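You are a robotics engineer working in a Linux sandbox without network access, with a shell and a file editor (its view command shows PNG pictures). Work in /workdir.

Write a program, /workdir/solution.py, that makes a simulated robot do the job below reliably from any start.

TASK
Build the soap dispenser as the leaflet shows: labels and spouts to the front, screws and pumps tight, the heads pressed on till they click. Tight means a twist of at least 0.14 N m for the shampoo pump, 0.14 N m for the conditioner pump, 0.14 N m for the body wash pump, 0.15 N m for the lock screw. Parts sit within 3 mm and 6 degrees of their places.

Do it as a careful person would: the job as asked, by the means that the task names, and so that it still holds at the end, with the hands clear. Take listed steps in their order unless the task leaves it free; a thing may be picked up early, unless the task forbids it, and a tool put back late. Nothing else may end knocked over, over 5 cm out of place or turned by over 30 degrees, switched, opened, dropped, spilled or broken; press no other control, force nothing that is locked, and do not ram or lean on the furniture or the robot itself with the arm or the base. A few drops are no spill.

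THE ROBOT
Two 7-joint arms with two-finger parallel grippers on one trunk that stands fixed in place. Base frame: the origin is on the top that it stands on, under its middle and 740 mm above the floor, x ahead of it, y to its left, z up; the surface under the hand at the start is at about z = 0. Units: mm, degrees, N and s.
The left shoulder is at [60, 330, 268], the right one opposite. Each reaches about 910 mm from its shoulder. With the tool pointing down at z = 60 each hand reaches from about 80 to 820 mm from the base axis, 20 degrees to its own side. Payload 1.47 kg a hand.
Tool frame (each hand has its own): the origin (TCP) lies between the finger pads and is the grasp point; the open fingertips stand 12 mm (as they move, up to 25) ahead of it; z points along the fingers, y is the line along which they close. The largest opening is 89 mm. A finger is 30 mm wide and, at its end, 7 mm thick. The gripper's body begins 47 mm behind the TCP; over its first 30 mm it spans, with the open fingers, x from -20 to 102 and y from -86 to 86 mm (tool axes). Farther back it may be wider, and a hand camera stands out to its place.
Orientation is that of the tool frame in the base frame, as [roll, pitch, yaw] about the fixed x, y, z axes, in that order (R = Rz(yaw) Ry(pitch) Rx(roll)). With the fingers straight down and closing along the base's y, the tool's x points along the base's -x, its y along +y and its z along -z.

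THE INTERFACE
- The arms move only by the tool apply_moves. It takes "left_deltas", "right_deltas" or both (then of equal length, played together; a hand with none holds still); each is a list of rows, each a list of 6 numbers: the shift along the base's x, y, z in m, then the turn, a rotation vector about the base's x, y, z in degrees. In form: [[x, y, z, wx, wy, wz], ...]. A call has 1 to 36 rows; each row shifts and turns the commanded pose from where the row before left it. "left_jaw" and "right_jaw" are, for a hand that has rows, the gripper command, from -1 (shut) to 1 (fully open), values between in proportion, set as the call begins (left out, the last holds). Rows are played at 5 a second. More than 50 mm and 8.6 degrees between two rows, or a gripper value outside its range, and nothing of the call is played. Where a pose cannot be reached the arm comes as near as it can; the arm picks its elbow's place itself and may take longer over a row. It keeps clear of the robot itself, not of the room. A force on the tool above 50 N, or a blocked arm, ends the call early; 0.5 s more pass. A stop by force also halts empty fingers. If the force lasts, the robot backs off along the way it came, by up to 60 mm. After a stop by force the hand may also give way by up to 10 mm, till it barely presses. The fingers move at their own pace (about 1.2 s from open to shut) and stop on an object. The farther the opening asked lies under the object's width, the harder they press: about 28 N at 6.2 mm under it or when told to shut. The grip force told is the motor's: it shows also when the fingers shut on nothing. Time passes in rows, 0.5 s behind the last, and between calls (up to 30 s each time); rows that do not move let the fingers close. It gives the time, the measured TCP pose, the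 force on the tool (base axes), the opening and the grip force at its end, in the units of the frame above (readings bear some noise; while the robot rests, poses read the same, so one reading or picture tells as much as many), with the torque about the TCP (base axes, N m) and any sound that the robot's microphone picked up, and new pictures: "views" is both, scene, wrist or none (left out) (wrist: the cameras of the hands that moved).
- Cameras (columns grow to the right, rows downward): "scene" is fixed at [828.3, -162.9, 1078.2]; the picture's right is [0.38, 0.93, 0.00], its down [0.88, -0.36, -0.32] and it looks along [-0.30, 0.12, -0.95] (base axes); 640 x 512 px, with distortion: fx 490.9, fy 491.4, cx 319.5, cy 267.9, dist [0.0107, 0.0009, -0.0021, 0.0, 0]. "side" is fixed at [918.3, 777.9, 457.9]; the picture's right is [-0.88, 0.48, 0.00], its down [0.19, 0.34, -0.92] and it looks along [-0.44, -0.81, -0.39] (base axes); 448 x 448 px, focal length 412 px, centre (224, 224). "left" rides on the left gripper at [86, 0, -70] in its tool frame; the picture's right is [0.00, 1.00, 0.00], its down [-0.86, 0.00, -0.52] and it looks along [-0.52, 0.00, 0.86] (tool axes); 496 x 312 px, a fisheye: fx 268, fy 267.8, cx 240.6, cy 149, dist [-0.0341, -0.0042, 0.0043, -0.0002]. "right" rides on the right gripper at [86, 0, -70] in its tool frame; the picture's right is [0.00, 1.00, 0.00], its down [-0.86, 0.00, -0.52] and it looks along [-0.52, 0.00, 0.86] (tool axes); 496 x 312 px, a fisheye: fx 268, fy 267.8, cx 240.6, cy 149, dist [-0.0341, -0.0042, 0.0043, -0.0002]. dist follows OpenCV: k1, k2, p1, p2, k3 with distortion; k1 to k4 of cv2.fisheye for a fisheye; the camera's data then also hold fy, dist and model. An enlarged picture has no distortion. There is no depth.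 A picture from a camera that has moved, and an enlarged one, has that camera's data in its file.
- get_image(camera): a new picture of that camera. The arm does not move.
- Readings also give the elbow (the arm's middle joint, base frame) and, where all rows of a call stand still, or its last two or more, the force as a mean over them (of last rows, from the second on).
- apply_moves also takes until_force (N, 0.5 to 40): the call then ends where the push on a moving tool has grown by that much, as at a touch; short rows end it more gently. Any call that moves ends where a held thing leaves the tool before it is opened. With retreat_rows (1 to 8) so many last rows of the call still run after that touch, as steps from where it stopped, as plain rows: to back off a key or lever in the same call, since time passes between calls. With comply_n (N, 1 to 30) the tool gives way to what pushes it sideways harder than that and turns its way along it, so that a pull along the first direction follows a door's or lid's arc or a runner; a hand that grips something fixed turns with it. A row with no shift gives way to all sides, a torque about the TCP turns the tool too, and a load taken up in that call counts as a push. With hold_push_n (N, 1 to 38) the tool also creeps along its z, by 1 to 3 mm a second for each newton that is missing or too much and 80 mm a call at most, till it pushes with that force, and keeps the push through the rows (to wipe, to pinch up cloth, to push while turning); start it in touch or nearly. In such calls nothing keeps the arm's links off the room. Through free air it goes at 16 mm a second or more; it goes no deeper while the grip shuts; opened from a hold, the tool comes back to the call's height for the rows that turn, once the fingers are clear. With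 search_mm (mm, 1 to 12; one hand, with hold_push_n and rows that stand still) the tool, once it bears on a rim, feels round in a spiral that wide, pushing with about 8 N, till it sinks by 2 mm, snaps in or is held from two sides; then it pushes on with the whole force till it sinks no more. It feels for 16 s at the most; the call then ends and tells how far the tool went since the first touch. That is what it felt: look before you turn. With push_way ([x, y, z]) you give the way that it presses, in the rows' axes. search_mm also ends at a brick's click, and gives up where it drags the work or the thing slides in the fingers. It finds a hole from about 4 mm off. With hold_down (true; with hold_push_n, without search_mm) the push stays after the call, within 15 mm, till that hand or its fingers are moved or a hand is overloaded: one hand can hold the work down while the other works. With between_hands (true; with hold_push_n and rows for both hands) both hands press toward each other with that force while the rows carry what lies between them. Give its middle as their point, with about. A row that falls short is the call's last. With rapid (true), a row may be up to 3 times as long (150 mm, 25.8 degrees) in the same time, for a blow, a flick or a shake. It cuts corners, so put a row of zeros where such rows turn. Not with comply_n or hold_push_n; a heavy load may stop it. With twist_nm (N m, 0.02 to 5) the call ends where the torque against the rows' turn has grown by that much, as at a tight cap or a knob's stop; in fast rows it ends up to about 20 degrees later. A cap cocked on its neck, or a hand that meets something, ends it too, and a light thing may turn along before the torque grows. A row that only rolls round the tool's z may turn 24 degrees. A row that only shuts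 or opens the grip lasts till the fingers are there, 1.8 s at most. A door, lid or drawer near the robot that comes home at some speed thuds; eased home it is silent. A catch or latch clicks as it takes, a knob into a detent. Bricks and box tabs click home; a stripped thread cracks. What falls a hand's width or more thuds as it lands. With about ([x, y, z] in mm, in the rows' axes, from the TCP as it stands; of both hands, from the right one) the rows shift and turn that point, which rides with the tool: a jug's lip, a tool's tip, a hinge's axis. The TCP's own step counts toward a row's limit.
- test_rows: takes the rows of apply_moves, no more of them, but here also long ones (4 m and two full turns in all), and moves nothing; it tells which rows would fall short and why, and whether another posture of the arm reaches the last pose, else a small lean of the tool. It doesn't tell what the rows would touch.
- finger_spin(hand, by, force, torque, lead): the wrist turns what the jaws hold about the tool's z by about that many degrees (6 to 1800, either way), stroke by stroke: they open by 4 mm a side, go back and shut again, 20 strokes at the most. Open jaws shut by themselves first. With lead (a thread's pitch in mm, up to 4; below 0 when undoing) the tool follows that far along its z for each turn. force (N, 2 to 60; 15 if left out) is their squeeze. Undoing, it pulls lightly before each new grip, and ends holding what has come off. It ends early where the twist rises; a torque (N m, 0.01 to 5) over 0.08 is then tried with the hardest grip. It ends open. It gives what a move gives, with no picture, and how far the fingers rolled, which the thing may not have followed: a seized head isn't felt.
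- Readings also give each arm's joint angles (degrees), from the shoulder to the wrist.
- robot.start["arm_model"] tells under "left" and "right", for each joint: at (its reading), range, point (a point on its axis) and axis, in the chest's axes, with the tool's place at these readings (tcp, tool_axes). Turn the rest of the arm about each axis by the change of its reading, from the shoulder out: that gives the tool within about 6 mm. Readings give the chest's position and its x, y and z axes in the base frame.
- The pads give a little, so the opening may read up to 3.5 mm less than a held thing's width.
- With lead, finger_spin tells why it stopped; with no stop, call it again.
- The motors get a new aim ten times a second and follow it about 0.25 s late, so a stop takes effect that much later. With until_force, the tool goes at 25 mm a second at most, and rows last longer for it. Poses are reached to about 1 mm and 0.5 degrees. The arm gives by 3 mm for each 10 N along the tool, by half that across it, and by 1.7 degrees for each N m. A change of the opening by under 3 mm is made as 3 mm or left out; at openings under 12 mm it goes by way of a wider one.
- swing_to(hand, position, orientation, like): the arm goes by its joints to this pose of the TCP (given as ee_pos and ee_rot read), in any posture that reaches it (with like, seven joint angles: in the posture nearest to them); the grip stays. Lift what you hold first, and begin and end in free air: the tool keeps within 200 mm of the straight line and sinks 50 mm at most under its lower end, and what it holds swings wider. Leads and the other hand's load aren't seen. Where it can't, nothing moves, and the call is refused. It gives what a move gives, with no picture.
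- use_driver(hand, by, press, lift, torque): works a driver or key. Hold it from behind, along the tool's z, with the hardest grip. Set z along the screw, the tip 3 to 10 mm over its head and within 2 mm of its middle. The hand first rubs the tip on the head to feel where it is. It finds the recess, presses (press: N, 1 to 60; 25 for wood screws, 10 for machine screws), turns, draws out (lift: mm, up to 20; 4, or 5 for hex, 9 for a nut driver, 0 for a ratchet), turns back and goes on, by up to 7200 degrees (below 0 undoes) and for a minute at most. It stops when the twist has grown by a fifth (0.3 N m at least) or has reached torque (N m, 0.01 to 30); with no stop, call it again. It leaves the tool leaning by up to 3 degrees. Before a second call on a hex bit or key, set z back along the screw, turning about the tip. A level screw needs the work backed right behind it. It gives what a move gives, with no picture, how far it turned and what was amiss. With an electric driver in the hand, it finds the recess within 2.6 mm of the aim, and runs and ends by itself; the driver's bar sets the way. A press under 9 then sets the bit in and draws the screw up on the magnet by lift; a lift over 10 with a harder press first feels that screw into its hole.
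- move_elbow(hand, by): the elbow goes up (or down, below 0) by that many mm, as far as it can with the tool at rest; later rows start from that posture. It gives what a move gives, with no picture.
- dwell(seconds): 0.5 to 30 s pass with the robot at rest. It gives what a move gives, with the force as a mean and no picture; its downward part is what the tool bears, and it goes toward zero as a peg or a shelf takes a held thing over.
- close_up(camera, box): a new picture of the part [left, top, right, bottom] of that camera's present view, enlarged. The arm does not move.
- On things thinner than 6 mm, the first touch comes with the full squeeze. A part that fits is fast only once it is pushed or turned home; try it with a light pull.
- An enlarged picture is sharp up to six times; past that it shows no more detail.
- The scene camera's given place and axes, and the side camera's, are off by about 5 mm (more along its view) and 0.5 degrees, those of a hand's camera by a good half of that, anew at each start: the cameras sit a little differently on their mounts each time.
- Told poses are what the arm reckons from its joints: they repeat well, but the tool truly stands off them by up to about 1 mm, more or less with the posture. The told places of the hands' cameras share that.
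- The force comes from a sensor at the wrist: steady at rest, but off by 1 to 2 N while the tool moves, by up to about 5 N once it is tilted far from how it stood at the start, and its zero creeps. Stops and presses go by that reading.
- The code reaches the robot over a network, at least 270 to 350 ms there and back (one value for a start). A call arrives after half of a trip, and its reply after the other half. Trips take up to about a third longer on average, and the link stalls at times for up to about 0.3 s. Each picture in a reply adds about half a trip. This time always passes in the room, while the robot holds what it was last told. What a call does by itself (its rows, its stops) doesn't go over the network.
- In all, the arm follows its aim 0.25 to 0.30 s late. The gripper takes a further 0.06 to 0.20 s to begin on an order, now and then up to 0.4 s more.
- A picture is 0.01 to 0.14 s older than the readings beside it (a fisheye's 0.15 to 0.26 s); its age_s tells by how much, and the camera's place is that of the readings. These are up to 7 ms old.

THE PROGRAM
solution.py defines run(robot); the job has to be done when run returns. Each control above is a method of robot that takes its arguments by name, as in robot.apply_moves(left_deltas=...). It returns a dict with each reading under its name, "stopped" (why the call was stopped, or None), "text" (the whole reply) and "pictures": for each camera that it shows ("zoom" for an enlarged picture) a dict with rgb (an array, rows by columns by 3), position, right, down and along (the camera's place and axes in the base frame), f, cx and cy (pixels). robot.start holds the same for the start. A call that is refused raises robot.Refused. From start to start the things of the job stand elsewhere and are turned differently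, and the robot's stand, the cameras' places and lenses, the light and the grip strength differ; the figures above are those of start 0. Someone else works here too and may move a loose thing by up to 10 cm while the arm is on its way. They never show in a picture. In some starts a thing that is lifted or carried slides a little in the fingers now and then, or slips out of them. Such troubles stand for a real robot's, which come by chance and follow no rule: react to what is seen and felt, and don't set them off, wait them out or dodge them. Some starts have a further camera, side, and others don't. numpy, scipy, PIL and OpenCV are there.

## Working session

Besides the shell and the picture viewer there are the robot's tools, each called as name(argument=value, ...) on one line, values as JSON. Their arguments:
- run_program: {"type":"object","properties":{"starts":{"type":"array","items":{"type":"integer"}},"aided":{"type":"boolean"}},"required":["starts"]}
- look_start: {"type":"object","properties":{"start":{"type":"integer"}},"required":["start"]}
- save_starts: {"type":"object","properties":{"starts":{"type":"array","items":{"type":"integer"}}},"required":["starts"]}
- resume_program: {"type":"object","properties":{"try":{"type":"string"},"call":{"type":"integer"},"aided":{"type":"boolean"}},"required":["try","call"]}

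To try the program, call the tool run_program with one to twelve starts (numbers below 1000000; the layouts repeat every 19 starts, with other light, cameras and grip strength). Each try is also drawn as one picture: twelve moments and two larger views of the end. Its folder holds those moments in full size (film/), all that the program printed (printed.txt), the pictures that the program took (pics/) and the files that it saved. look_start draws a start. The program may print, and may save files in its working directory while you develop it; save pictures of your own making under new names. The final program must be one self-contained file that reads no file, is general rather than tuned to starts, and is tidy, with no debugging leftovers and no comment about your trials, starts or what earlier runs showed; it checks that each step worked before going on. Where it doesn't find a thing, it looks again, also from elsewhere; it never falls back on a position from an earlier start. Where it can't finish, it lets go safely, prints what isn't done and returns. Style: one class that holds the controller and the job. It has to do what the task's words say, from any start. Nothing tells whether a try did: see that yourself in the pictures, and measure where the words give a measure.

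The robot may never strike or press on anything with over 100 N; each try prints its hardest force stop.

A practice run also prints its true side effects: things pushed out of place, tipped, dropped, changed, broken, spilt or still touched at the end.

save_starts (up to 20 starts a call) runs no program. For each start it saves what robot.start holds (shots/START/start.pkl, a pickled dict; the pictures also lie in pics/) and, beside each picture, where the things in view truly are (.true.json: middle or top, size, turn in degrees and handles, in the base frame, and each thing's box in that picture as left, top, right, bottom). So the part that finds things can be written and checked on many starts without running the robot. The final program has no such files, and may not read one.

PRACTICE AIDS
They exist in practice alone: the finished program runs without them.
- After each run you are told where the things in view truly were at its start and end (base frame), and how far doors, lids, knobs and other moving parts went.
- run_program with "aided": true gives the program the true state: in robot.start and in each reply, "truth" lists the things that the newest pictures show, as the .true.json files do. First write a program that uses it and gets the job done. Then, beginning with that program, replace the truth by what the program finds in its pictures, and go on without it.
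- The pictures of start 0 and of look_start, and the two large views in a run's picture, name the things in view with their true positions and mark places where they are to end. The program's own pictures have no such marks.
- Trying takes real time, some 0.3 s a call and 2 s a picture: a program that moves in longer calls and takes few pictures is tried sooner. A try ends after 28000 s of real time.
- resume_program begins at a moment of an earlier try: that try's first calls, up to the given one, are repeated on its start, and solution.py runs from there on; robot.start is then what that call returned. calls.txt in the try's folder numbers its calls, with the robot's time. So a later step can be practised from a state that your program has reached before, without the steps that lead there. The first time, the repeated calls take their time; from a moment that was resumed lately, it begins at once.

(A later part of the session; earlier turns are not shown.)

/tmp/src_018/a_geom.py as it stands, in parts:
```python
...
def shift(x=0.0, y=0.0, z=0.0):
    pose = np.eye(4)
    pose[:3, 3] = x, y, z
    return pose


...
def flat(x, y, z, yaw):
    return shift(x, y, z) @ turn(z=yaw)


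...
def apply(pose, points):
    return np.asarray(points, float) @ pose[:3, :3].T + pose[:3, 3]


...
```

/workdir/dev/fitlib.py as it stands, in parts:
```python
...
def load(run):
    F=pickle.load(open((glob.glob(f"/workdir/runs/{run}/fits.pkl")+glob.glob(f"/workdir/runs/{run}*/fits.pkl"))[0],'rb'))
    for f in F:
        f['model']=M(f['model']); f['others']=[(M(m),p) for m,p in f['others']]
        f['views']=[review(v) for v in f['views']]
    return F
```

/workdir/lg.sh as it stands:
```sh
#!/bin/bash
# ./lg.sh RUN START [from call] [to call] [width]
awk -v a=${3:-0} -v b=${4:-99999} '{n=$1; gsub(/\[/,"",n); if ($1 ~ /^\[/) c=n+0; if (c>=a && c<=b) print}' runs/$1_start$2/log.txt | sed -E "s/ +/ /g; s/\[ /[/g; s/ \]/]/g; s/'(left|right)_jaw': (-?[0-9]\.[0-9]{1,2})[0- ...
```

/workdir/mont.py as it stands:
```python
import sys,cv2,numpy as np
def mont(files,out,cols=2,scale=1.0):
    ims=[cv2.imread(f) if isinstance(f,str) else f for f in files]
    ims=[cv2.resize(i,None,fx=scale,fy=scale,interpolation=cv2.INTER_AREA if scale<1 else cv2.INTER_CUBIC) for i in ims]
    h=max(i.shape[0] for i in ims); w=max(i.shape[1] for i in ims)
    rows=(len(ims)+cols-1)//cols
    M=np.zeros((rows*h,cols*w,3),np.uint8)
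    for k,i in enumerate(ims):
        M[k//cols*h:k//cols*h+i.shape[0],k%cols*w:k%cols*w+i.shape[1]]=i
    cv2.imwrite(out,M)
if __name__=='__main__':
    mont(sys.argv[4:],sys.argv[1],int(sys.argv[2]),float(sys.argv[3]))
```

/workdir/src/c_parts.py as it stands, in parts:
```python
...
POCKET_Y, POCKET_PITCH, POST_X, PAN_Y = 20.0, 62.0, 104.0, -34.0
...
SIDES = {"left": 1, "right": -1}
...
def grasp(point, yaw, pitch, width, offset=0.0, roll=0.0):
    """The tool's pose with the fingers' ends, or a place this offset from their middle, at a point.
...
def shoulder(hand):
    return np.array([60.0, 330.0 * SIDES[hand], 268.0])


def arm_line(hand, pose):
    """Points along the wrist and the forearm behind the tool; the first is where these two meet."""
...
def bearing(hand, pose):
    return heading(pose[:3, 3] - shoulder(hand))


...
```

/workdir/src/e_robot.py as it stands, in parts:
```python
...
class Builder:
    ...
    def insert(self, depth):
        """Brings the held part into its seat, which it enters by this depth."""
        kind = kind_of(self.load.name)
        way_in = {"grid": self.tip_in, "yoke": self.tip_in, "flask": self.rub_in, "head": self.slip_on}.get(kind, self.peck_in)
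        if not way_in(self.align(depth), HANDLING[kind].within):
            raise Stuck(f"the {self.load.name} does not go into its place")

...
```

```bash
cd /workdir; cat src/c_parts.py
```

```text
# ---------------------------------------------------------------- the parts

TRAY_FLOOR = 4.0
PLATE, POST_TOP, PAN_FLOOR, NECK_TOP, STEM_TOP = 10.0, 115.0, 4.0, 126.0, 139.0
POCKET_Y, POCKET_PITCH, POST_X, PAN_Y = 20.0, 62.0, 104.0, -34.0
COLOURS = ("orange", "green", "blue")  # from left to right, as on the leaflet
CHROMAS = {"orange": (0.39, -0.48), "green": (-0.37, -0.31), "blue": (-0.40, 0.45), "yellow": (0.22, -1.07)}

# Models stand on z = 0 with their front toward -y; a head's spout points along x.
STAND = (Solid(229.3, 118.9, 1, 0, PLATE, 0, 0.5),
         Solid(179.9, 53.8, 1.5, PLATE, 19.8, 0, POCKET_Y),
         *(Solid(47.3, 47.3, 0.1, PLATE, 19.9, k * POCKET_PITCH, POCKET_Y, "hole") for k in (-1, 0, 1)),
         Solid(177.3, 47.2, 1.5, PLATE, 13, 0, PAN_Y), Solid(171.1, 41.1, 0.1, PLATE, 13, 0, PAN_Y, "hole"),
         *(rod(13.9, PLATE, POST_TOP, k * POST_X, POCKET_Y) for k in (-1, 1)),
         *(rod(6, POST_TOP, POST_TOP, k * POST_X, POCKET_Y, "mark") for k in (-1, 1)))
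PAN = (Solid(169.8, 39.8, 2, 0, 14), Solid(164.2, 34.3, 0.1, PAN_FLOOR, 14, 0, 0, "hole"))
GRID = (Solid(161.8, 32, 1.5, 0, 3), Solid(24, 7.7, 1.5, 3, 23),
        *(Solid(4.5, 21.9, 0.1, 3, 3, side * (21.9 + 10.5 * k), 0, "mark") for side in (-1, 1) for k in range(6)))
FLASK = (Solid(45.8, 45.8, 4.9, 0.7, 104.7), rod(24.8, 104.7, NECK_TOP), rod(17.4, NECK_TOP, NECK_TOP, kind="mark"))
YOKE = (Solid(227.4, 39.7, 8.2, 0, 6), *(rod(27, 0, 6, k * POCKET_PITCH, 0, "hole") for k in (-1, 0, 1)),
        *(rod(7.3, 0, 6, k * POST_X, 0, "hole") for k in (-1, 1)))
SCREW = (rod(5.9, 0.3, 18), rod(9.8, 18, 23.5))
PUMP = (rod(4.2, 0, 82), rod(13, 92, 105), rod(32.8, 105.4, 121.2), rod(30, 123, 123, kind="mark"),
        rod(7.3, 123, 137.5), rod(5, STEM_TOP, STEM_TOP, kind="mark"))
HEAD = (rod(22, 0, 16), rod(19, 17.8, 17.8, kind="mark"), Solid(36, 7.9, 1.5, 12.5, 16, 28, 0))
KEY = (rod(5.6, 0, 94), Solid(55.5, 17.5, 4, 94.3, 110.3))
RIM = (Solid(280, 270, 10, 0, 11.5), Solid(270, 260, 5, TRAY_FLOOR, 11.5, 0, 0, "hole"))
FLASK_TRAY = (*RIM, *(Solid(8, 78, 0.5, TRAY_FLOOR, 14, k * 85) for k in (-1, 1)))
BLOCK, HOLDER = (20, -108), (90, -108)  # where a tray holds the screws and the key
PUMP_TRAY = (*RIM, Solid(171, 38, 1, 111, 116, 0, 105), *(Solid(9, 38, 1, TRAY_FLOOR, 111, k * 81, 105) for k in (-1, 1)),
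             Solid(71.8, 22, 2, TRAY_FLOOR, 16, *BLOCK), *(rod(6.6, 16, 16, x, -108, "mark") for x in (-2, 42)),
             Solid(31.7, 31.7, 2, TRAY_FLOOR, 44, *HOLDER))

# Parts on their sides, with their tops toward x and their bulk over the origin.
LYING = {"screw": shift(-11.9, 0, 2.4) @ turn(y=82), "flask": shift(-52.7, 0, 22.9) @ turn(y=90),
         "pump": shift(-113, 0, 8) @ turn(y=86)}

# Floor: the height at which a part waits. Level: the height of the outline that a search looks
# for. Period: the turn that leaves that outline the same.
Part = namedtuple("Part", "model floor level period colour posture", defaults=(None, np.eye(4)))
PARTS = {"stand": Part(STAND, 0, 14, 360),
         "pump tray": Part(PUMP_TRAY, 0, 11.5, 180), "flask tray": Part(FLASK_TRAY, 0, 11.5, 180),
         "yoke": Part(YOKE, 14, 6, 180), "grid": Part(GRID, TRAY_FLOOR, 3, 180), "pan": Part(PAN, TRAY_FLOOR, 14, 180),
         "key": Part(KEY, TRAY_FLOOR, 110, 180, "yellow"),
         **{f"{colour} flask": Part(FLASK, TRAY_FLOOR, 104, 90, colour) for colour in COLOURS},
         **{f"{colour} pump": Part(PUMP, 11, 122, 0, colour) for colour in COLOURS},
         **{f"{colour} head": Part(HEAD, TRAY_FLOOR, 17, 360, colour) for colour in COLOURS}}
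FALLEN = {f"{colour} {kind}": Part(model, TRAY_FLOOR, level, 360, colour, LYING[kind])
          for colour in COLOURS for kind, model, level in (("flask", FLASK, 42), ("pump", PUMP, 16))}
TRAYS = ("pump tray", "flask tray")
FIXTURES = ("stand", *TRAYS)
LONG_PARTS = ("pan", "grid", "yoke")
SCREWS = ("first screw", "second screw")
TABLE = ((250, 760), (-600, 600))

# The fingers close on this width, with the middle of their ends at this point, turned by one of
# the yaws and leaning by up to pitch. Period: the turn that does not matter to the part's seat.
# Depth: how far the part goes into its seat. Within: so near its seat it is past all it could catch on.
Handling = namedtuple("Handling", "width point yaws pitch period depth within")
HANDLING = {"pan": Handling(2.8, (0, -18.6, 11.5), (0, 180), 10, 180, 3.5, 1.6),
            "grid": Handling(8, (0, 0, 16.5), (0, 180), 10, 180, 10, 3),
            "flask": Handling(46, (0, 0, 69), (0, 180), 12, 360, 10, 3),
            "yoke": Handling(40, (0, 0, 6.2), (0, 180), 0, 180, 21, 4),
            "screw": Handling(9.8, (0, 0, 24.5), (0,), 24, 30, 11.5, 3.5),
            "pump": Handling(33, (0, 0, 115), (0,), 12, 30, 109, 1.9),
            "head": Handling(22, (0, 0, 8.5), (0, -15, 15, 180, 165, 195), 10, 360, 10, 1)}

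# Long parts go in tipped by an angle about an edge this far from their middle. The edge is that
# of holes (way 1) or the part's own (way -1). With a slope, the end so far from the middle goes first.
Tipping = namedtuple("Tipping", "angle edge way slope end")
TIPPING = {"grid": Tipping(12, 16, -1, 4, 81), "yoke": Tipping(20, 13.5, 1, 0, 0)}


def kind_of(name):
    return name.split()[-1]


def model_of(name):
    return SCREW if name in SCREWS else PARTS[name].model


def upright(pose):
    return lean_of(pose) < 45


def turned(pose, period):
    """A pose at all the turns about its upright axis that are a period apart."""
    return [pose @ turn(z=spin) for spin in range(0, 360, period if upright(pose) else 360)]


# ---------------------------------------------------------------- the arms

SIDES = {"left": 1, "right": -1}
CAMERA = shift(86.2, 0, -70.35) @ turn(y=-31.15) @ turn(z=90)  # a hand camera in the tool's frame
POSTURE = [0, -30, -20, 125, -10, 82, 10]  # the joint angles of an arm that waits aside
LONGEST = 640.0  # from a shoulder to its wrist
CORNER = 10.5    # from the middle of a finger's end to the centre of a rounded corner

Hold = namedtuple("Hold", "pose width opening cost")  # the pose is the tool's in a part's frame


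def fingertip(gap):
    """How far the fingertips stand ahead of the TCP at an opening."""
    return math.sqrt(55 ** 2 - ((gap - 17) / 2) ** 2) - 29.5


@lru_cache(maxsize=None)
def gripper(gap):
    """The hand in the tool's frame: fingers, links, body, the box on its back and, last, the camera."""
    tip = fingertip(gap)
    fingers = (Solid(width, depth, 0.1, tip - back, tip - front, 0, side * (gap + depth) / 2) for side in (-1, 1)
               for width, depth, front, back in ((24, 7, 0, 3), (31, 7, 3, 9), (31, 13.5, 9, 45),
                                                 (26, 30, 45, 58), (18, 46, 58, 85)))
    return (*fingers, Solid(52, 104, 12, -80, -47), Solid(64, 104, 16, -115, -80), Solid(76, 104, 20, -150, -115),
            Solid(24, 40, 0.1, -118, -80, -45), Solid(50, 12, 0.1, -130, -88, 60), Solid(34, 28, 0.1, -98, -66, 95))


def opening_for(width):
    return max(round(width + 10), 14)


def grasp(point, yaw, pitch, width, offset=0.0, roll=0.0):
    """The tool's pose with the fingers' ends, or a place this offset from their middle, at a point.

    Rolled, it stands back as far as its lower finger would sink.
    """
    back = abs(math.tan(math.radians(roll))) * (width / 2 + 8)
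    return shift(*point) @ downward(yaw) @ turn(x=roll) @ turn(y=pitch) @ shift(-offset, 0, 5 - back - fingertip(width))


@lru_cache(maxsize=None)
def holds(kind):
    """The ways to hold a kind of part."""
    width, point, yaws, steepest = HANDLING[kind][:4]
    pitches = np.linspace(-steepest, steepest, 2 * math.ceil(steepest / 12) + 1)
    result = [Hold(grasp(point, yaw, pitch, width, offset), width, opening_for(width), (abs(wrap(yaw, 180)) + abs(offset)) / 30)
              for yaw in yaws for pitch in pitches for offset in ((0, -7, 7) if kind == "head" else (0,))]
    if kind in ("flask", "pump"):  # aslant to lift it from its side, or square to turn it round on the floor
        result += [Hold(grasp(np.add(point, (-raised, 0, 0)), yaw, pitch * way, width), width, opening_for(width), 0)
                   for yaw, way in ((0, 1), (180, -1)) for pitch in (38, 45, 52, 75, 90) for raised in (2, 8)]
    if kind == "screw":
        # A lying screw is pinched with the fingers' lower corners: across its head or from end to end.
        head, middle = (8.7, 0, 5.7), (0, 0, 5.7)
        lying = [(head, 180, pitch, width, -CORNER, 0) for pitch in (45, 52)]
        for pitch, side in [(0, 0)] + [(way * pitch, -way) for pitch in (0, 12, 24) for way in (-1, 1)]:
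            lying += [(head, yaw, pitch, width, CORNER * side, roll) for yaw in (0, 180) for roll in (0, -9, 9)]
            lying += [(middle, 90 * way + askew, pitch, 24, (CORNER + 3) * side, roll * way)
                      for way in (-1, 1) for askew in (0, -14, 14) for roll in (0, -9)]
        result += [Hold(inv(LYING[kind]) @ grasp(*grip), grip[3], round(grip[3] + 5),
                        grip[3] / 20 + (abs(grip[5]) + abs(wrap(grip[1], 90))) / 5) for grip in lying]
    return result


def shoulder(hand):
    return np.array([60.0, 330.0 * SIDES[hand], 268.0])


def arm_line(hand, pose):
    """Points along the wrist and the forearm behind the tool; the first is where these two meet."""
    joint, *wrist = apply(pose, [[0, 0, -247], [0, 0, -190], [0, 0, -275]])
    arm = joint - shoulder(hand)
    across = arm - (arm @ pose[:3, 2]) * pose[:3, 2]
    joint = joint - 76 * across / np.linalg.norm(across)
    length = np.linalg.norm(joint - shoulder(hand))
    elbow = (joint + shoulder(hand)) / 2 + [0, 0, 0.4 * math.sqrt(max(LONGEST ** 2 - length ** 2, 0))]
    return np.array([joint, *wrist, *(joint + share * (elbow - joint) for share in (0.3, 0.6))])


def bearing(hand, pose):
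    return heading(pose[:3, 3] - shoulder(hand))


def tool_yaw(pose):
    return heading(pose[:, 1]) + 90


def wrist_turn(hand, pose):
    """How far the tool is turned from the middle of the wrist's range."""
    return wrap(tool_yaw(pose) - bearing(hand, pose))


def strain(hand, pose, gap, rise, reliefs):
    """How awkward it is to come down on a pose from this rise; infinite if the arm cannot.

    The reliefs hold the things round about with a tight, a wide and a broad margin.
    """
    lean, wound = 180 - lean_of(pose), abs(wrist_turn(hand, pose))
    if lean > 55 or wound > 160 - 0.8 * lean:
        return np.inf
    joints = arm_line(hand, pose)
    stretch = max(np.linalg.norm(joints[0] + [0, 0, up] - shoulder(hand)) for up in (0, rise))
    if stretch > LONGEST or headroom(reliefs[2], joints).min() < 55:
        return np.inf
    if joints[0, 2] < 250 and joints[0, 1] * SIDES[hand] < 150:  # so low, the forearm has to stay on its own side
        return np.inf
    forearm = (joints[0] - joints[-1]) / np.linalg.norm(joints[0] - joints[-1])
    if forearm[2] * (forearm @ pose[:3, 2]) - pose[2, 2] < 0.15 * np.linalg.norm(forearm[:2]):  # the wrist would flip over
        return np.inf
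    local = surface(gripper(gap))
    points = apply(pose, local)
    tight, wide = headroom(reliefs[0], points), headroom(reliefs[1], points)
    if tight.min() < 0.2 or wide[local[:, 2] < -30].min() < 2.5:
        return np.inf
    return (wound / 115) ** 4 + (lean / 25) ** 2 + (max(stretch - 580, 0) / 50) ** 2 + 0.02 * (wide < 0).sum()
```

```bash
cd /workdir; cat lq.sh; ./lq.sh 019 152 284 342 230
```

```text
#!/bin/bash
# short log
./lg.sh $1 $2 ${3:-0} ${4:-99999} 400 | grep -v "CHECKPOINT" | sed -E "s/ T \[[^]]*\]//; s/ J \[[^]]*\]//; s/'until_force'/uf/; s/ [0-9.]+s$//; s/stopped in row/STOP/" | cut -c1-${5:-170}
284 l 4 {'twist_nm': 0.18} t694 [454.7 106.7 149.5] y52 l0.3 F [-1.1 0.4 -0.1] gap 9.5 27.8 
284 WRUNG True 59.0
285 l 3 {jaw -0.55} t696 [455.8 106.9 149.4] y52 l0.3 F [-0.3 0.2 -0.4] gap 19.6 0.0 
286 l 4 t697 [455.3 107. 194.] y52 l0.3 F [0.1 0.1 -0.3] gap 19.6 0.0 
287 l 22 {jaw -0.55} t703 [455.2 107.4 193.9] y266 l0.3 F [0. 0.1 -0.2] gap 19.6 0.1 
288 fit41 stand [496.99 10.59 0. 101.98 0.] d [0.27 0.13 0. 0. 0. -0.07] score 0.67
290 l 12 {jaw -0.55} t708 [455.4 107.8 195.] y-30 l0.1 F [0.1 0.1 -0.2] gap 19.6 0.0 
291 fit42 first screw [455.16 107.48 104.02 -18.02 0.] d [0.11 -0.29 -0.7 0. 0. -0.] score 0.94
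291 left first screw 1.0 True
291 STEP key t708
291 PLAN key left w17.5 take 0.3 lean 0 wound 86 cost 0.0 
291 PLAN key left w17.5 take 0.3 lean 0 wound 86 cost 0.0 
292 l 19 {jaw -0.37} t715 [600.9 397.8 165.2] y93 l0.1 F [0. 0.1 -0.1] gap 27.5 0.1 
293 fit43 key [601.32 397.54 4. -87.54 0.] d [-0.73 -0.06 0. 0. 0. -0.19] score 0.77
294 l 2 t717 [600.9 397.6 146.6] y93 l0.1 F [0. 0.3 0.] gap 27.5 0.0 
295 l 5 {uf: 6} t718 [601.1 397.8 127.4] y93 l0.1 F [-0.1 -0.1 -0.4] gap 27.5 0.2 
296 l 4 {uf: 3} t720 [600.9 397.8 124.] y93 l0.1 F [-0.3 0.2 -0.3] gap 27.5 0.1 
297 l 3 {jaw -1.0} t722 [601. 397.8 124.1] y92 l0.1 F [-0.1 0. -0.4] gap 18.0 28.0 
298 TRUE hex key [601.0, 397.0, 80.0] 92.0 tilt 0
298 l 5 {uf: 7} t724 [600.7 397.5 144.3] y92 l0.1 F [-0.1 0.5 -0.5] gap 18.0 27.7 
299 TRUE hex key [601.0, 397.0, 113.0] 92.0 tilt 0
299 l 3 t725 [601.2 397.5 176.4] y92 l0.1 F [-0.2 0.2 -0.7] gap 18.0 28.0 
300 TRUE hex key [455.0, 108.0, 219.0] -29.0 tilt 0
300 l 20 t730 [455.8 107.8 282.6] y-29 l0.1 F [-0.1 0.2 -0.6] gap 18.0 27.6 
301 moved 1.2
301 fit44 held key [454.4 108.18 162. 150.89 0.25] d [1.23 0.17 0. 0.06 -0.11 0.] score 0.43
301 fit45 stand [496.84 10.15 0. 102.03 0.] d [-0.41 0.24 0. 0. 0. 0.04] score 0.77
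302 TRUE hex key [454.0, 108.0, 197.0] -30.0 tilt 0
302 l 3 t736 [454.8 107.7 261.1] y-30 l0.1 F [0. 0.4 -0.5] gap 18.0 27.5 
303 TRUE hex key [454.0, 107.0, 188.0] -30.0 tilt 0
303 l 4 {uf: 4.0} t737 [454.4 107.1 251.5] y-30 l0.1 F [0. 0. -0.6] gap 18.0 27.8 
304 moved 1.6
304 fit46 held key [452.79 107.63 130.9 150.4 0.34] d [1.57 0.15 0. 0.06 -0.21 0.] score 0.41
304 fit47 first screw [454.91 107.7 103. -17.97 0.] d [-0.23 0.65 0. 0. 0. 0.] score 0.91
305 TRUE hex key [455.0, 108.0, 188.0] -29.0 tilt 0
305 l 3 t740 [455.4 108.4 252.3] y-29 l0.4 F [-0.3 -0.1 -0.8] gap 18.0 28.3 
305 BEFORE KEY 59.0 [454.91 107.7 132.] [('lock screw', [603.0, 349.0, 16.0], 0), ('lock screw', [455.0, 107.0, 115.0], 0), ('hex key', [455.0, 108.0, 188.0], 0)]
306 TRUE hex key [451.0, 117.0, 177.0] -97.0 tilt 4
306 l use_driver {'by': 360, 'press': 10, 'lift': 5, 'torque': 0.26} t777 [448.6 119.7 240.6] y263 l3.3 F [-0.1 0.1 0.1] gap 18.0 27.6 the bit has left i {'turned': 266.0}
306 TEXT turned: 266.0 / stopped: the bit has left its recess
306 AFTER KEY 59.0 tip z 120.30051274341533
317 KEY steps (263.1, 59.0, 0.0, '') [(261.1, 59.0, 0.01, ''), (259.2, 59.0, 0.0, ''), (257.2, 59.0, 0.0, ''), (255.2, 59.0, 0.01, ''), (253.0, 59.0, 0.0, ''), (251.0, 59.0, 0.0, ''), (249.2, 59.0, 0.0, ''), (247.0, 59.0, 0.01, ''
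318 TRUE hex key [450.0, 117.0, 192.0] -110.0 tilt 3
318 l 5 t790 [448.2 119.4 255.4] y250 l3.1 F [0. 0.2 -0.5] gap 18.0 27.8 
319 TRUE hex key [601.0, 397.0, 136.0] 92.0 tilt 1
319 l 31 t797 [601.5 397.6 199.2] y92 l0.3 F [0.1 0.4 -0.8] gap 18.0 28.0 
320 moved 1.3
320 fit48 held key [601.91 397.16 78.95 -87.82 0.33] d [1.25 0.38 0.01 0.13 -0.07 0.] score 0.27
321 TRUE hex key [601.0, 397.0, 115.0] 93.0 tilt 1
321 l 3 t801 [601.8 397.8 178.2] y93 l0.2 F [-0.1 0. -0.7] gap 18.0 28.6 
322 TRUE hex key [601.0, 396.0, 100.0] 93.0 tilt 1
322 l 7 {uf: 4.0} t803 [601.8 397.5 163.6] y93 l0.1 F [-0.5 0.2 0.3] gap 18.0 27.9 STOP 6 ( 
322 FAILED key the key met something over its place
324 r dwell {'seconds': 0.5} t805 [330.7 -540. 330.2] y-38 l0.0 F [0.9 0.2 -0.1] gap 49.6 0.1 
324 TEXT 
325 TRUE hex key [601.0, 396.0, 125.0] 93.0 tilt 1
325 l 5 {uf: 8} t807 [601.4 397.5 188.6] y93 l0.2 F [-0.1 0.1 -0.5] gap 18.0 27.7 
326 TRUE hex key [600.0, 396.0, 100.0] 93.0 tilt 1
326 l 5 t808 [600.8 397.4 163.] y93 l0.1 F [0.4 0.5 1.5] gap 18.0 27.8 
327 moved 1.5
327 fit49 held key [601.6 398.9 42.4 -87.33 0.36] d [-1.39 0.5 0. 0.17 0.1 -0.] score 0.43
328 TRUE hex key [604.0, 397.0, 100.0] 92.0 tilt 5
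328 l 3 t812 [607.8 398.4 161.9] y92 l0.4 F [-3. 0.5 28.8] gap 19.2 28.0 
329 TRUE hex key [600.0, 399.0, 100.0] 93.0 tilt 4
329 l 3 t814 [600.4 400.5 142.] y93 l0.9 F [-3.6 2.9 29.6] gap 17.7 28.0 
329 FAILED key the left hand does not reach [601. 398. 141.]
331 r dwell {'seconds': 0.5} t816 [330.5 -540.1 330.2] y-38 l0.0 F [0.4 0.4 -0.4] gap 49.6 0.1 
331 TEXT 
332 TRUE drip grid [552.0, 264.0, 16.0] 93.0 tilt 0
332 TRUE shampoo pump [392.0, 297.0, 81.0] 93.0 tilt 0
332 TRUE body wash pump [394.0, 241.0, 81.0] 93.0 tilt 0
332 TRUE conditioner pump [389.0, 353.0, 81.0] 93.0 tilt 0
332 TRUE shampoo pump head [473.0, 365.0, 13.0] -175.0 tilt 0
332 TRUE conditioner pump head [488.0, 216.0, 13.0] 93.0 tilt 0
332 TRUE body wash pump head [485.0, 276.0, 13.0] 93.0 tilt 0
332 TRUE hex key [595.0, 396.0, 104.0] 93.0 tilt 4
332 TRUE screw [([602.0, 349.0, 16.0], 0)]
332 l 5 {uf: 8} t817 [595. 397.4 145.6] y93 l0.6 F [0.1 0.2 -0.9] gap 17.7 28.1 
333 TRUE hex key [601.0, 395.0, 123.0] 92.0 tilt 4
333 l 6 t820 [601.1 395.9 164.5] y92 l0.3 F [0. 0.1 -0.9] gap 17.7 27.8 
334 moved 0.9
334 fit50 held key [601.3 397.48 43.91 -87.78 0.27] d [-0.81 -0.22 -0. -0.08 -0.06 0.] score 0.25
335 TRUE hex key [603.0, 397.0, 100.0] 93.0 tilt 5
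335 l 4 t823 [603. 399.3 141.5] y93 l0.5 F [-4.1 -0.3 13.9] gap 17.7 27.9 
336 l 1 t824 [604.5 398. 141.3] y92 l0.7 F [-5.1 1. 25.7] gap 18.0 27.8 
337 r dwell {'seconds': 0.5} t825 [330.5 -540. 330.2] y-38 l0.0 F [0.6 0.4 -0.1] gap 49.6 0.1 
337 TEXT 
338 TRUE hex key [599.0, 395.0, 107.0] 92.0 tilt 4
338 l 5 {uf: 8} t827 [599.3 396.8 148.] y92 l0.3 F [0.1 0.3 -0.5] gap 17.7 27.2 
339 TRUE hex key [602.0, 395.0, 124.0] 93.0 tilt 4
339 l 5 t829 [601.8 396.7 165.] y93 l0.4 F [0. 0.3 -0.7] gap 17.7 27.7 
340 moved 0.3
340 fit51 held key [601.49 397.52 44.51 -87.27 0.42] d [-0.16 -0.24 -0. -0.08 0.06 0.] score 0.24
341 TRUE hex key [602.0, 397.0, 100.0] 92.0 tilt 5
341 l 4 t833 [602.6 398.5 140.9] y92 l0.2 F [-3.9 0.6 12.4] gap 17.7 28.2 
342 TRUE hex key [603.0, 397.0, 100.0] 92.0 tilt 5
342 l 1 t834 [603.4 398.7 140.7] y92 l0.5 F [-4.8 0.6 23.1] gap 18.0 28.2 
342 END ['key']
```

```bash
cd /workdir; ./lq.sh 019 169 312 376 230
```

```text
312 l 4 {'twist_nm': 0.18} t834 [593.7 166.6 148.1] y53 l0.1 F [-0.6 -0.2 0.6] gap 10.1 27.8 
312 WRUNG True -1.0
313 l 3 {jaw -0.55} t836 [593.7 166.6 148.1] y53 l0.1 F [-0.5 -0.2 0.8] gap 19.4 0.1 
314 l 4 t838 [593. 167. 193.1] y53 l0.1 F [-0.6 -0.3 0.6] gap 19.4 0.0 
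315 l 21 {jaw -0.55} t843 [593.2 166.6 192.9] y-82 l0.2 F [-0.4 -0.3 0.6] gap 19.4 0.0 
316 fit43 stand [536.9 76.49 0. -111.13 0.] d [-0.06 -0.12 0. 0. 0. -0.15] score 0.58
318 l 12 {jaw -0.55} t848 [594.3 166.5 193.5] y-17 l0.1 F [-0.6 -0.2 0.4] gap 19.4 0.0 
319 fit44 first screw [593.08 166.18 103.03 -21.13 0.] d [-0.2 -0.06 -0.18 0. 0. -0.] score 0.92
319 left first screw 0.0 True
319 STEP key t848
319 PLAN key left w17.5 take 0.2 lean 0 wound 72 cost 0.0 
319 PLAN key left w17.5 take 0.2 lean 0 wound 72 cost 0.0 
320 l 17 {jaw -0.37} t854 [646. 480.6 165.2] y87 l0.2 F [-0.4 -0.4 0.5] gap 27.7 0.0 
321 fit45 key [652.93 487.45 4. 86.17 0.] d [6.58 -6.63 0. 0. 0. -0.5] score 0.49
322 l 19 t859 [680. 464.4 189.2] y-40 l0.2 F [-0.4 -0.4 0.8] gap 27.7 0.1 
324 l 17 t864 [664.5 520.3 189.1] y70 l0.2 F [-0.5 -0.5 0.6] gap 27.7 0.1 
325 examined [657.15 479.94 2.87 81.67 2.38] 0.28
325 fit46 examined [656.98 480.93 2.63 81.69 2.96] d [-6.24 -4.47 -1.37 0. -2.96 -4.48] score 0.27
325 FAILED key the key is not where it should be
327 r dwell {'seconds': 0.5} t868 [330.2 -540.1 330.1] y-38 l0.4 F [-0.3 0. -0.3] gap 49.7 0.1 
327 TEXT 
328 l 5 {uf: 8} t870 [663.8 520.7 213.9] y70 l0.2 F [-0.5 -0.5 0.4] gap 27.7 0.1 
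329 l 12 t873 [329.3 540.1 329.8] y38 l0.3 F [-0.1 -0.4 0.5] gap 27.7 0.0 
332 find stand [537.14 76.7 0. -111.48 0.] [0.83 0.83 0.72 0.71]
332 find pump tray [532.58 398.94 0. 86.25 0.] [0.8 0.8 0.55 0.49]
332 find flask tray [527.02 -229.59 0. -90.69 0.] [0.86 0.86 0.85 0.6]
332 find grid [583.79 354.98 4. 86.32 0.] [0.98 0.98 0.84 0.8]
332 find pan [616.6 -230.63 4. 89.67 0.] [0.8 0.8 0.8 0.71]
332 find orange pump [427.16 405.48 11. 0. 0.] [0.63 0.63 0.58 0.39]
332 find orange pump [427.16 405.48 11. 0. 0.] [0.63 0.62 0.62 0.46]
332 find orange pump [660.9 290.46 11.49 95.49 85.79] [0.39 0.38 0.35 0.3]
332 find green pump [430.71 461.39 11. 0. 0.] [0.64 0.64 0.64 0.51]
332 find green pump [430.7 461.39 11. 0. 0.] [0.65 0.64 0.64 0.57]
332 find green pump [288.49 34.28 17.46 -97.76 90.8] [0.53 0.4 0.39 0.37]
332 find blue pump [423.4 349.42 11. 0. 0.] [0.72 0.7 0.68 0.33]
332 find orange head [524.26 414.41 4. 51.36 0.] [0.84 0.84 0.59 0.57]
332 find green head [496.66 315.93 4. -2.08 0.] [0.82 0.8 0.8 0.75]
332 find blue head [500.73 375.97 4. -4.68 0.] [0.82 0.82 0.73 0.68]
332 find key [649.6 476.1 4. 105.6 0.] [0.79 0.62 0.57 0.54]
332 PLAN key left w17.5 take 0.3 lean 0 wound -88 cost 0.0 
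332 PLAN key left w17.5 take 0.3 lean 0 wound -88 cost 0.0 
333 l 18 {jaw -0.37} t909 [648.8 475.9 165.1] y-74 l0.1 F [-0.4 -0.6 0.4] gap 27.7 0.1 
334 fit47 key [647.64 475.8 4. -73.93 0.] d [-0.24 -1.97 0. 0. 0. 0.47] score 0.79
335 l 2 t911 [647.7 476. 146.8] y-74 l0.1 F [-0.3 -0.4 0.6] gap 27.7 0.0 
336 l 5 {uf: 6} t913 [647.6 476.4 126.9] y-74 l0.1 F [-0.3 -0.5 1.1] gap 27.7 0.0 
337 l 4 {uf: 3} t914 [647.7 476.3 124.1] y-74 l0.1 F [-0.1 -0.4 0.9] gap 27.7 0.1 
338 l 3 {jaw -1.0} t917 [647.7 476.4 124.3] y-74 l0.1 F [-0.3 -0.4 1.1] gap 18.4 28.4 
339 TRUE body wash pump [423.0, 348.0, 81.0] 87.0 tilt 0
339 TRUE hex key [646.0, 479.0, 81.0] 106.0 tilt 4
339 l 4 {uf: 7} t918 [648.1 475.9 144.8] y-74 l0.1 F [-0.3 -0.3 0.] gap 18.0 27.7 
340 TRUE hex key [645.0, 479.0, 112.0] 106.0 tilt 4
340 l 3 t920 [647.5 476.1 176.6] y-74 l0.2 F [-0.1 -0.2 0.1] gap 18.0 27.5 
341 TRUE hex key [590.0, 167.0, 219.0] 163.0 tilt 4
341 l 14 t924 [593.2 166.6 282.9] y-17 l0.3 F [-0.2 -0.6 0.5] gap 18.0 27.6 
342 moved 1.2
342 fit48 held key [594.58 166.73 162.33 -17.08 0.23] d [1.19 -0. 0. 0.01 -0.07 0.] score 0.29
342 fit49 stand [537.2 76.23 0. -110.83 0.] d [0.41 0.22 0. 0. 0. 0.66] score 0.67
343 TRUE hex key [589.0, 167.0, 197.0] 163.0 tilt 4
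343 l 3 t928 [593.2 166.2 260.7] y-17 l0.3 F [-0.4 -0.6 0.1] gap 18.0 28.2 
344 TRUE hex key [590.0, 167.0, 187.0] 163.0 tilt 4
344 l 3 {uf: 4.0} t929 [593.4 166.2 251.1] y-17 l0.3 F [-0.3 -0.3 0.3] gap 18.0 28.4 
345 TRUE hex key [589.0, 167.0, 187.0] 163.0 tilt 4
345 moved 0.9
345 fit50 held key [593.71 165.83 130.54 -16.58 0.24] d [0.84 0.26 0. 0.09 0.03 0.] score 0.41
345 fit51 first screw [593.22 166.07 103. -20.83 0.] d [0.36 -0.02 -0. 0. 0. 0.] score 0.89
346 TRUE hex key [591.0, 167.0, 189.0] 163.0 tilt 4
346 l 3 t931 [594. 165.8 253.1] y-17 l0.3 F [-0.4 -0.3 0.5] gap 18.0 28.4 
346 BEFORE KEY -1.0 [593.22 166.07 132.] [('lock screw', [593.0, 167.0, 115.0], 0), ('lock screw', [638.0, 390.0, 16.0], 0), ('hex key', [591.0, 167.0, 189.0], 4)]
347 TRUE hex key [582.0, 168.0, 183.0] 11.0 tilt 2
347 l use_driver {'by': 360, 'press': 10, 'lift': 5, 'torque': 0.26} t976 [581.7 167.4 247.] y191 l2.6 F [-0.2 -0.4 0.5] gap 18.0 27.6 it turns freely an {'turned': 351.0}
347 TEXT turned: 351.0 / stopped: it turns freely and follows no thread
347 AFTER KEY -1.0 tip z 126.62534730811092
358 KEY steps (191.3, -1.0, -0.01, '') [(189.7, -1.0, -0.01, ''), (187.7, -1.0, -0.02, ''), (185.7, -1.0, -0.02, ''), (183.7, -1.0, 0.0, ''), (181.5, -1.0, -0.01, ''), (179.5, -1.0, -0.01, ''), (177.3, -1.0, -0.01, ''), (175.5, -1
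359 TRUE hex key [582.0, 168.0, 198.0] -2.0 tilt 2
359 l 5 t990 [581.5 167.2 262.5] y178 l2.7 F [-0.3 -0.5 0.3] gap 18.0 27.7 
360 TRUE hex key [646.0, 479.0, 135.0] 106.0 tilt 4
360 l 19 t994 [646.7 475.2 199.5] y-74 l0.2 F [-0.3 -0.5 0.6] gap 18.0 27.5 
361 moved 0.8
361 fit52 held key [647.13 473.84 78.66 -74.06 0.23] d [0.78 0.08 -0. 0.02 0.04 0.] score 0.42
362 TRUE hex key [648.0, 480.0, 115.0] 106.0 tilt 4
362 l 3 t998 [649.3 475.9 178.8] y-74 l0.4 F [-0.4 -0.3 0.7] gap 18.0 27.8 
363 TRUE hex key [647.0, 480.0, 100.0] 106.0 tilt 5
363 l 7 {uf: 4.0} t999 [649. 476.3 163.9] y-74 l0.4 F [-0.7 -0.5 1.1] gap 18.0 27.9 STOP 6 ( 
363 FAILED key the key met something over its place
365 r dwell {'seconds': 0.5} t1001 [330.2 -540.1 330.1] y-38 l0.4 F [-0.3 -0.1 -0.1] gap 49.7 0.1 
365 TEXT 
366 TRUE hex key [647.0, 480.0, 125.0] 106.0 tilt 4
366 l 5 {uf: 8} t1003 [648.8 476. 188.8] y-74 l0.4 F [-0.5 -0.5 0.6] gap 18.0 27.7 
367 TRUE hex key [645.0, 478.0, 100.0] 106.0 tilt 4
367 l 5 t1005 [646.8 474.5 164.3] y-74 l0.4 F [-0.5 -0.4 0.5] gap 18.0 28.1 
368 TRUE hex key [646.0, 478.0, 101.0] 106.0 tilt 4
368 moved 0.7
368 fit53 held key [647.14 474.26 43.86 -73.55 0.27] d [0.59 -0.24 0. -0.09 0.09 -0.] score 0.25
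369 TRUE hex key [645.0, 479.0, 68.0] 106.0 tilt 4
369 l 4 t1008 [647.3 475.7 132.3] y-74 l0.3 F [-1.8 -1. 0.3] gap 18.0 27.9 
370 TRUE hex key [646.0, 479.0, 68.0] 106.0 tilt 4
370 l 13 {uf: 2.5} t1010 [647.4 475.7 132.2] y-74 l0.2 F [-1.6 -0.8 0.6] gap 18.0 28.2 STOP 2 ( 
371 TRUE body wash pump [423.0, 349.0, 81.0] 87.0 tilt 0
371 r dwell {'seconds': 0.5} t1011 [330.2 -540.1 330.1] y-38 l0.4 F [-0.3 -0.1 -0.2] gap 49.7 0.0 
371 TEXT 
372 TRUE shampoo pump [426.0, 405.0, 81.0] 87.0 tilt 0
372 TRUE hex key [647.0, 480.0, 93.0] 106.0 tilt 4
372 TRUE screw [([639.0, 390.0, 16.0], 0)]
372 l 5 {uf: 8} t1013 [648.2 476.3 157.2] y-74 l0.3 F [-1.2 -1.7 0.8] gap 18.0 27.7 
373 TRUE hex key [647.0, 480.0, 100.0] 106.0 tilt 4
373 l 5 t1015 [648.2 476.4 164.3] y-74 l0.4 F [-0.2 -0.4 0.1] gap 18.0 27.4 
374 TRUE hex key [647.0, 479.0, 100.0] 106.0 tilt 4
374 moved 0.4
374 fit54 held key [648.64 475.4 43.91 -73.99 0.36] d [0.26 -0.25 -0. -0.09 -0.07 -0.] score 0.24
375 TRUE hex key [649.0, 479.0, 100.0] 106.0 tilt 6
375 l 4 t1019 [651.5 474.7 150.1] y-74 l0.3 F [-4.7 -4.6 23.5] gap 18.0 28.2 
376 TRUE drip grid [583.0, 355.0, 16.0] 87.0 tilt 0
376 TRUE conditioner pump [429.0, 461.0, 81.0] 87.0 tilt 0
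376 TRUE conditioner pump head [514.0, 314.0, 13.0] 87.0 tilt 0
376 TRUE hex key [649.0, 478.0, 100.0] 106.0 tilt 7
376 l 2 t1020 [650.7 475.2 135.1] y-74 l1.0 F [-2. -5.3 25.] gap 18.0 27.4 
376 END ['key']
```

```bash
cd /workdir; cat dev/fitlib.py | head -40; cat > /tmp/reachk.py <<'E'
import sys,json,glob,numpy as np
sys.path.insert(0,'/workdir')
exec(''.join(open(f'/workdir/src/{n}.py').read() for n in('a_geom','b_vision','c_parts')))
for k in range(19):
    f=sorted(glob.glob(f'/workdir/shots/{k}/**/*scene*.true.json',recursive=True))[0]
    T=json.load(open(f)); T=T if isinstance(T,list) else T.get('things',T)
    st=[t for t in T if 'stand' in t['name']][0]; key=[t for t in T if t['name']=='hex key']
    c=st.get('centre') or st.get('top'); S=flat(c[0],c[1],0,st['yaw'])
    out=[]
    for s in(-1,1):
        p=apply(S,[s*POST_X,POCKET_Y,0])
        r=[]
        for hand in SIDES:
            for lean in((0,6,12) if hand=='left' else (0,)):
                pose=shift(p[0],p[1],126.5+8+100)
                tool=pose@grasp((0,0,0),bearing(hand,pose),lean,17.5); tool2=pose@grasp((0,0,0),bearing(hand,pose),-lean,17.5)
                r.append(round(min(np.linalg.norm(arm_line(hand,t)[0]-shoulder(hand)) for t in(tool,tool2))))
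        out.append((p[:2].round().tolist(),r))
    print(k,out,[(t['centre'],t['yaw'],t.get('tilt')) for t in key])
E
python3 /tmp/reachk.py
```

```text
exec(open('/workdir/dev/vis.py').read())
def six(p): return np.array([*p[:3,3],*Rotation.from_matrix(p[:3,:3]).as_rotvec(degrees=True)])
def M(m): return tuple(Solid(*s) for s in m)
def load(run):
    F=pickle.load(open((glob.glob(f"/workdir/runs/{run}/fits.pkl")+glob.glob(f"/workdir/runs/{run}*/fits.pkl"))[0],'rb'))
    for f in F:
        f['model']=M(f['model']); f['others']=[(M(m),p) for m,p in f['others']]
        f['views']=[review(v) for v in f['views']]
    return F
0 [([498.0, -96.0], [584, 555, 526, 481]), ([455.0, 108.0], [444, 416, 387, 564])] []
1 [([511.0, -99.0], [594, 565, 536, 490]), ([436.0, 95.0], [436, 407, 379, 544])] []
2 [([384.0, -23.0], [466, 438, 409, 438]), ([577.0, 55.0], [561, 532, 503, 615])] []
3 [([343.0, 73.0], [385, 358, 330, 478]), ([549.0, 106.0], [517, 489, 460, 624])] []
4 [([356.0, 3.0], [434, 406, 377, 437]), ([549.0, 81.0], [528, 499, 470, 609])] []
5 [([485.0, 92.0], [473, 445, 416, 573]), ([511.0, -115.0], [604, 575, 546, 484])] []
6 [([554.0, -106.0], [628, 599, 570, 522]), ([483.0, 90.0], [472, 444, 415, 570])] []
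7 [([606.0, -12.0], [614, 585, 556, 603]), ([417.0, -100.0], [537, 508, 479, 420])] []
8 [([558.0, -21.0], [582, 553, 524, 561]), ([387.0, 98.0], [401, 373, 344, 519])] []
9 [([645.0, -33.0], [655, 626, 597, 625]), ([459.0, 61.0], [468, 439, 410, 537])] []
10 [([562.0, 24.0], [563, 534, 505, 587]), ([591.0, -182.0], [702, 673, 644, 530])] []
11 [([445.0, 146.0], [422, 394, 365, 585]), ([644.0, 85.0], [605, 576, 547, 682])] []
12 [([453.0, 81.0], [454, 426, 397, 545]), ([625.0, -36.0], [641, 612, 583, 608])] []
13 [([480.0, 129.0], [455, 426, 397, 594]), ([646.0, 3.0], [639, 610, 581, 642])] []
14 [([322.0, -67.0], [463, 435, 406, 377]), ([504.0, 34.0], [514, 485, 456, 550])] []
15 [([599.0, -181.0], [706, 677, 648, 537]), ([428.0, -62.0], [518, 489, 460, 446])] []
16 [([582.0, 146.0], [532, 503, 474, 673]), ([528.0, -55.0], [579, 550, 521, 523])] []
17 [([593.0, 167.0], [535, 506, 477, 693]), ([518.0, -27.0], [557, 528, 499, 528])] []
18 [([459.0, -162.0], [605, 576, 547, 427]), ([636.0, -52.0], [658, 629, 600, 610])] []
```

```bash
cd /workdir; python3 mont.py /tmp/m.jpg 3 0.8 runs/019_start152/fit043.jpg runs/019_start152/fit044.jpg runs/019_start152/fit046.jpg runs/019_start152/fit048.jpg runs/019_start169/fit045.jpg runs/019_start169/fit050.jpg; grep -n "hex key" runs/019_start169/log.txt | head -8 | cut -c1-200; ls runs/019_start152/pics | tail -12
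```

```text
236:[141 2500]       TRUE hex key [645.0, 480.0, 60.0] 106.0 tilt 4
436:[339 4374]       TRUE hex key [646.0, 479.0, 81.0] 106.0 tilt 4
438:[340 4379]       TRUE hex key [645.0, 479.0, 112.0] 106.0 tilt 4
440:[341 4391]       TRUE hex key [590.0, 167.0, 219.0] 163.0 tilt 4
445:[343 4404]       TRUE hex key [589.0, 167.0, 197.0] 163.0 tilt 4
447:[344 4409]       TRUE hex key [590.0, 167.0, 187.0] 163.0 tilt 4
449:[345 4411]       TRUE hex key [589.0, 167.0, 187.0] 163.0 tilt 4
453:[346 4417]       TRUE hex key [591.0, 167.0, 189.0] 163.0 tilt 4
358_zoom.json
358_zoom.png
361_zoom.json
361_zoom.png
365_zoom.json
365_zoom.png
368_zoom.json
368_zoom.png
373_zoom.json
373_zoom.png
379_zoom.json
379_zoom.png
```

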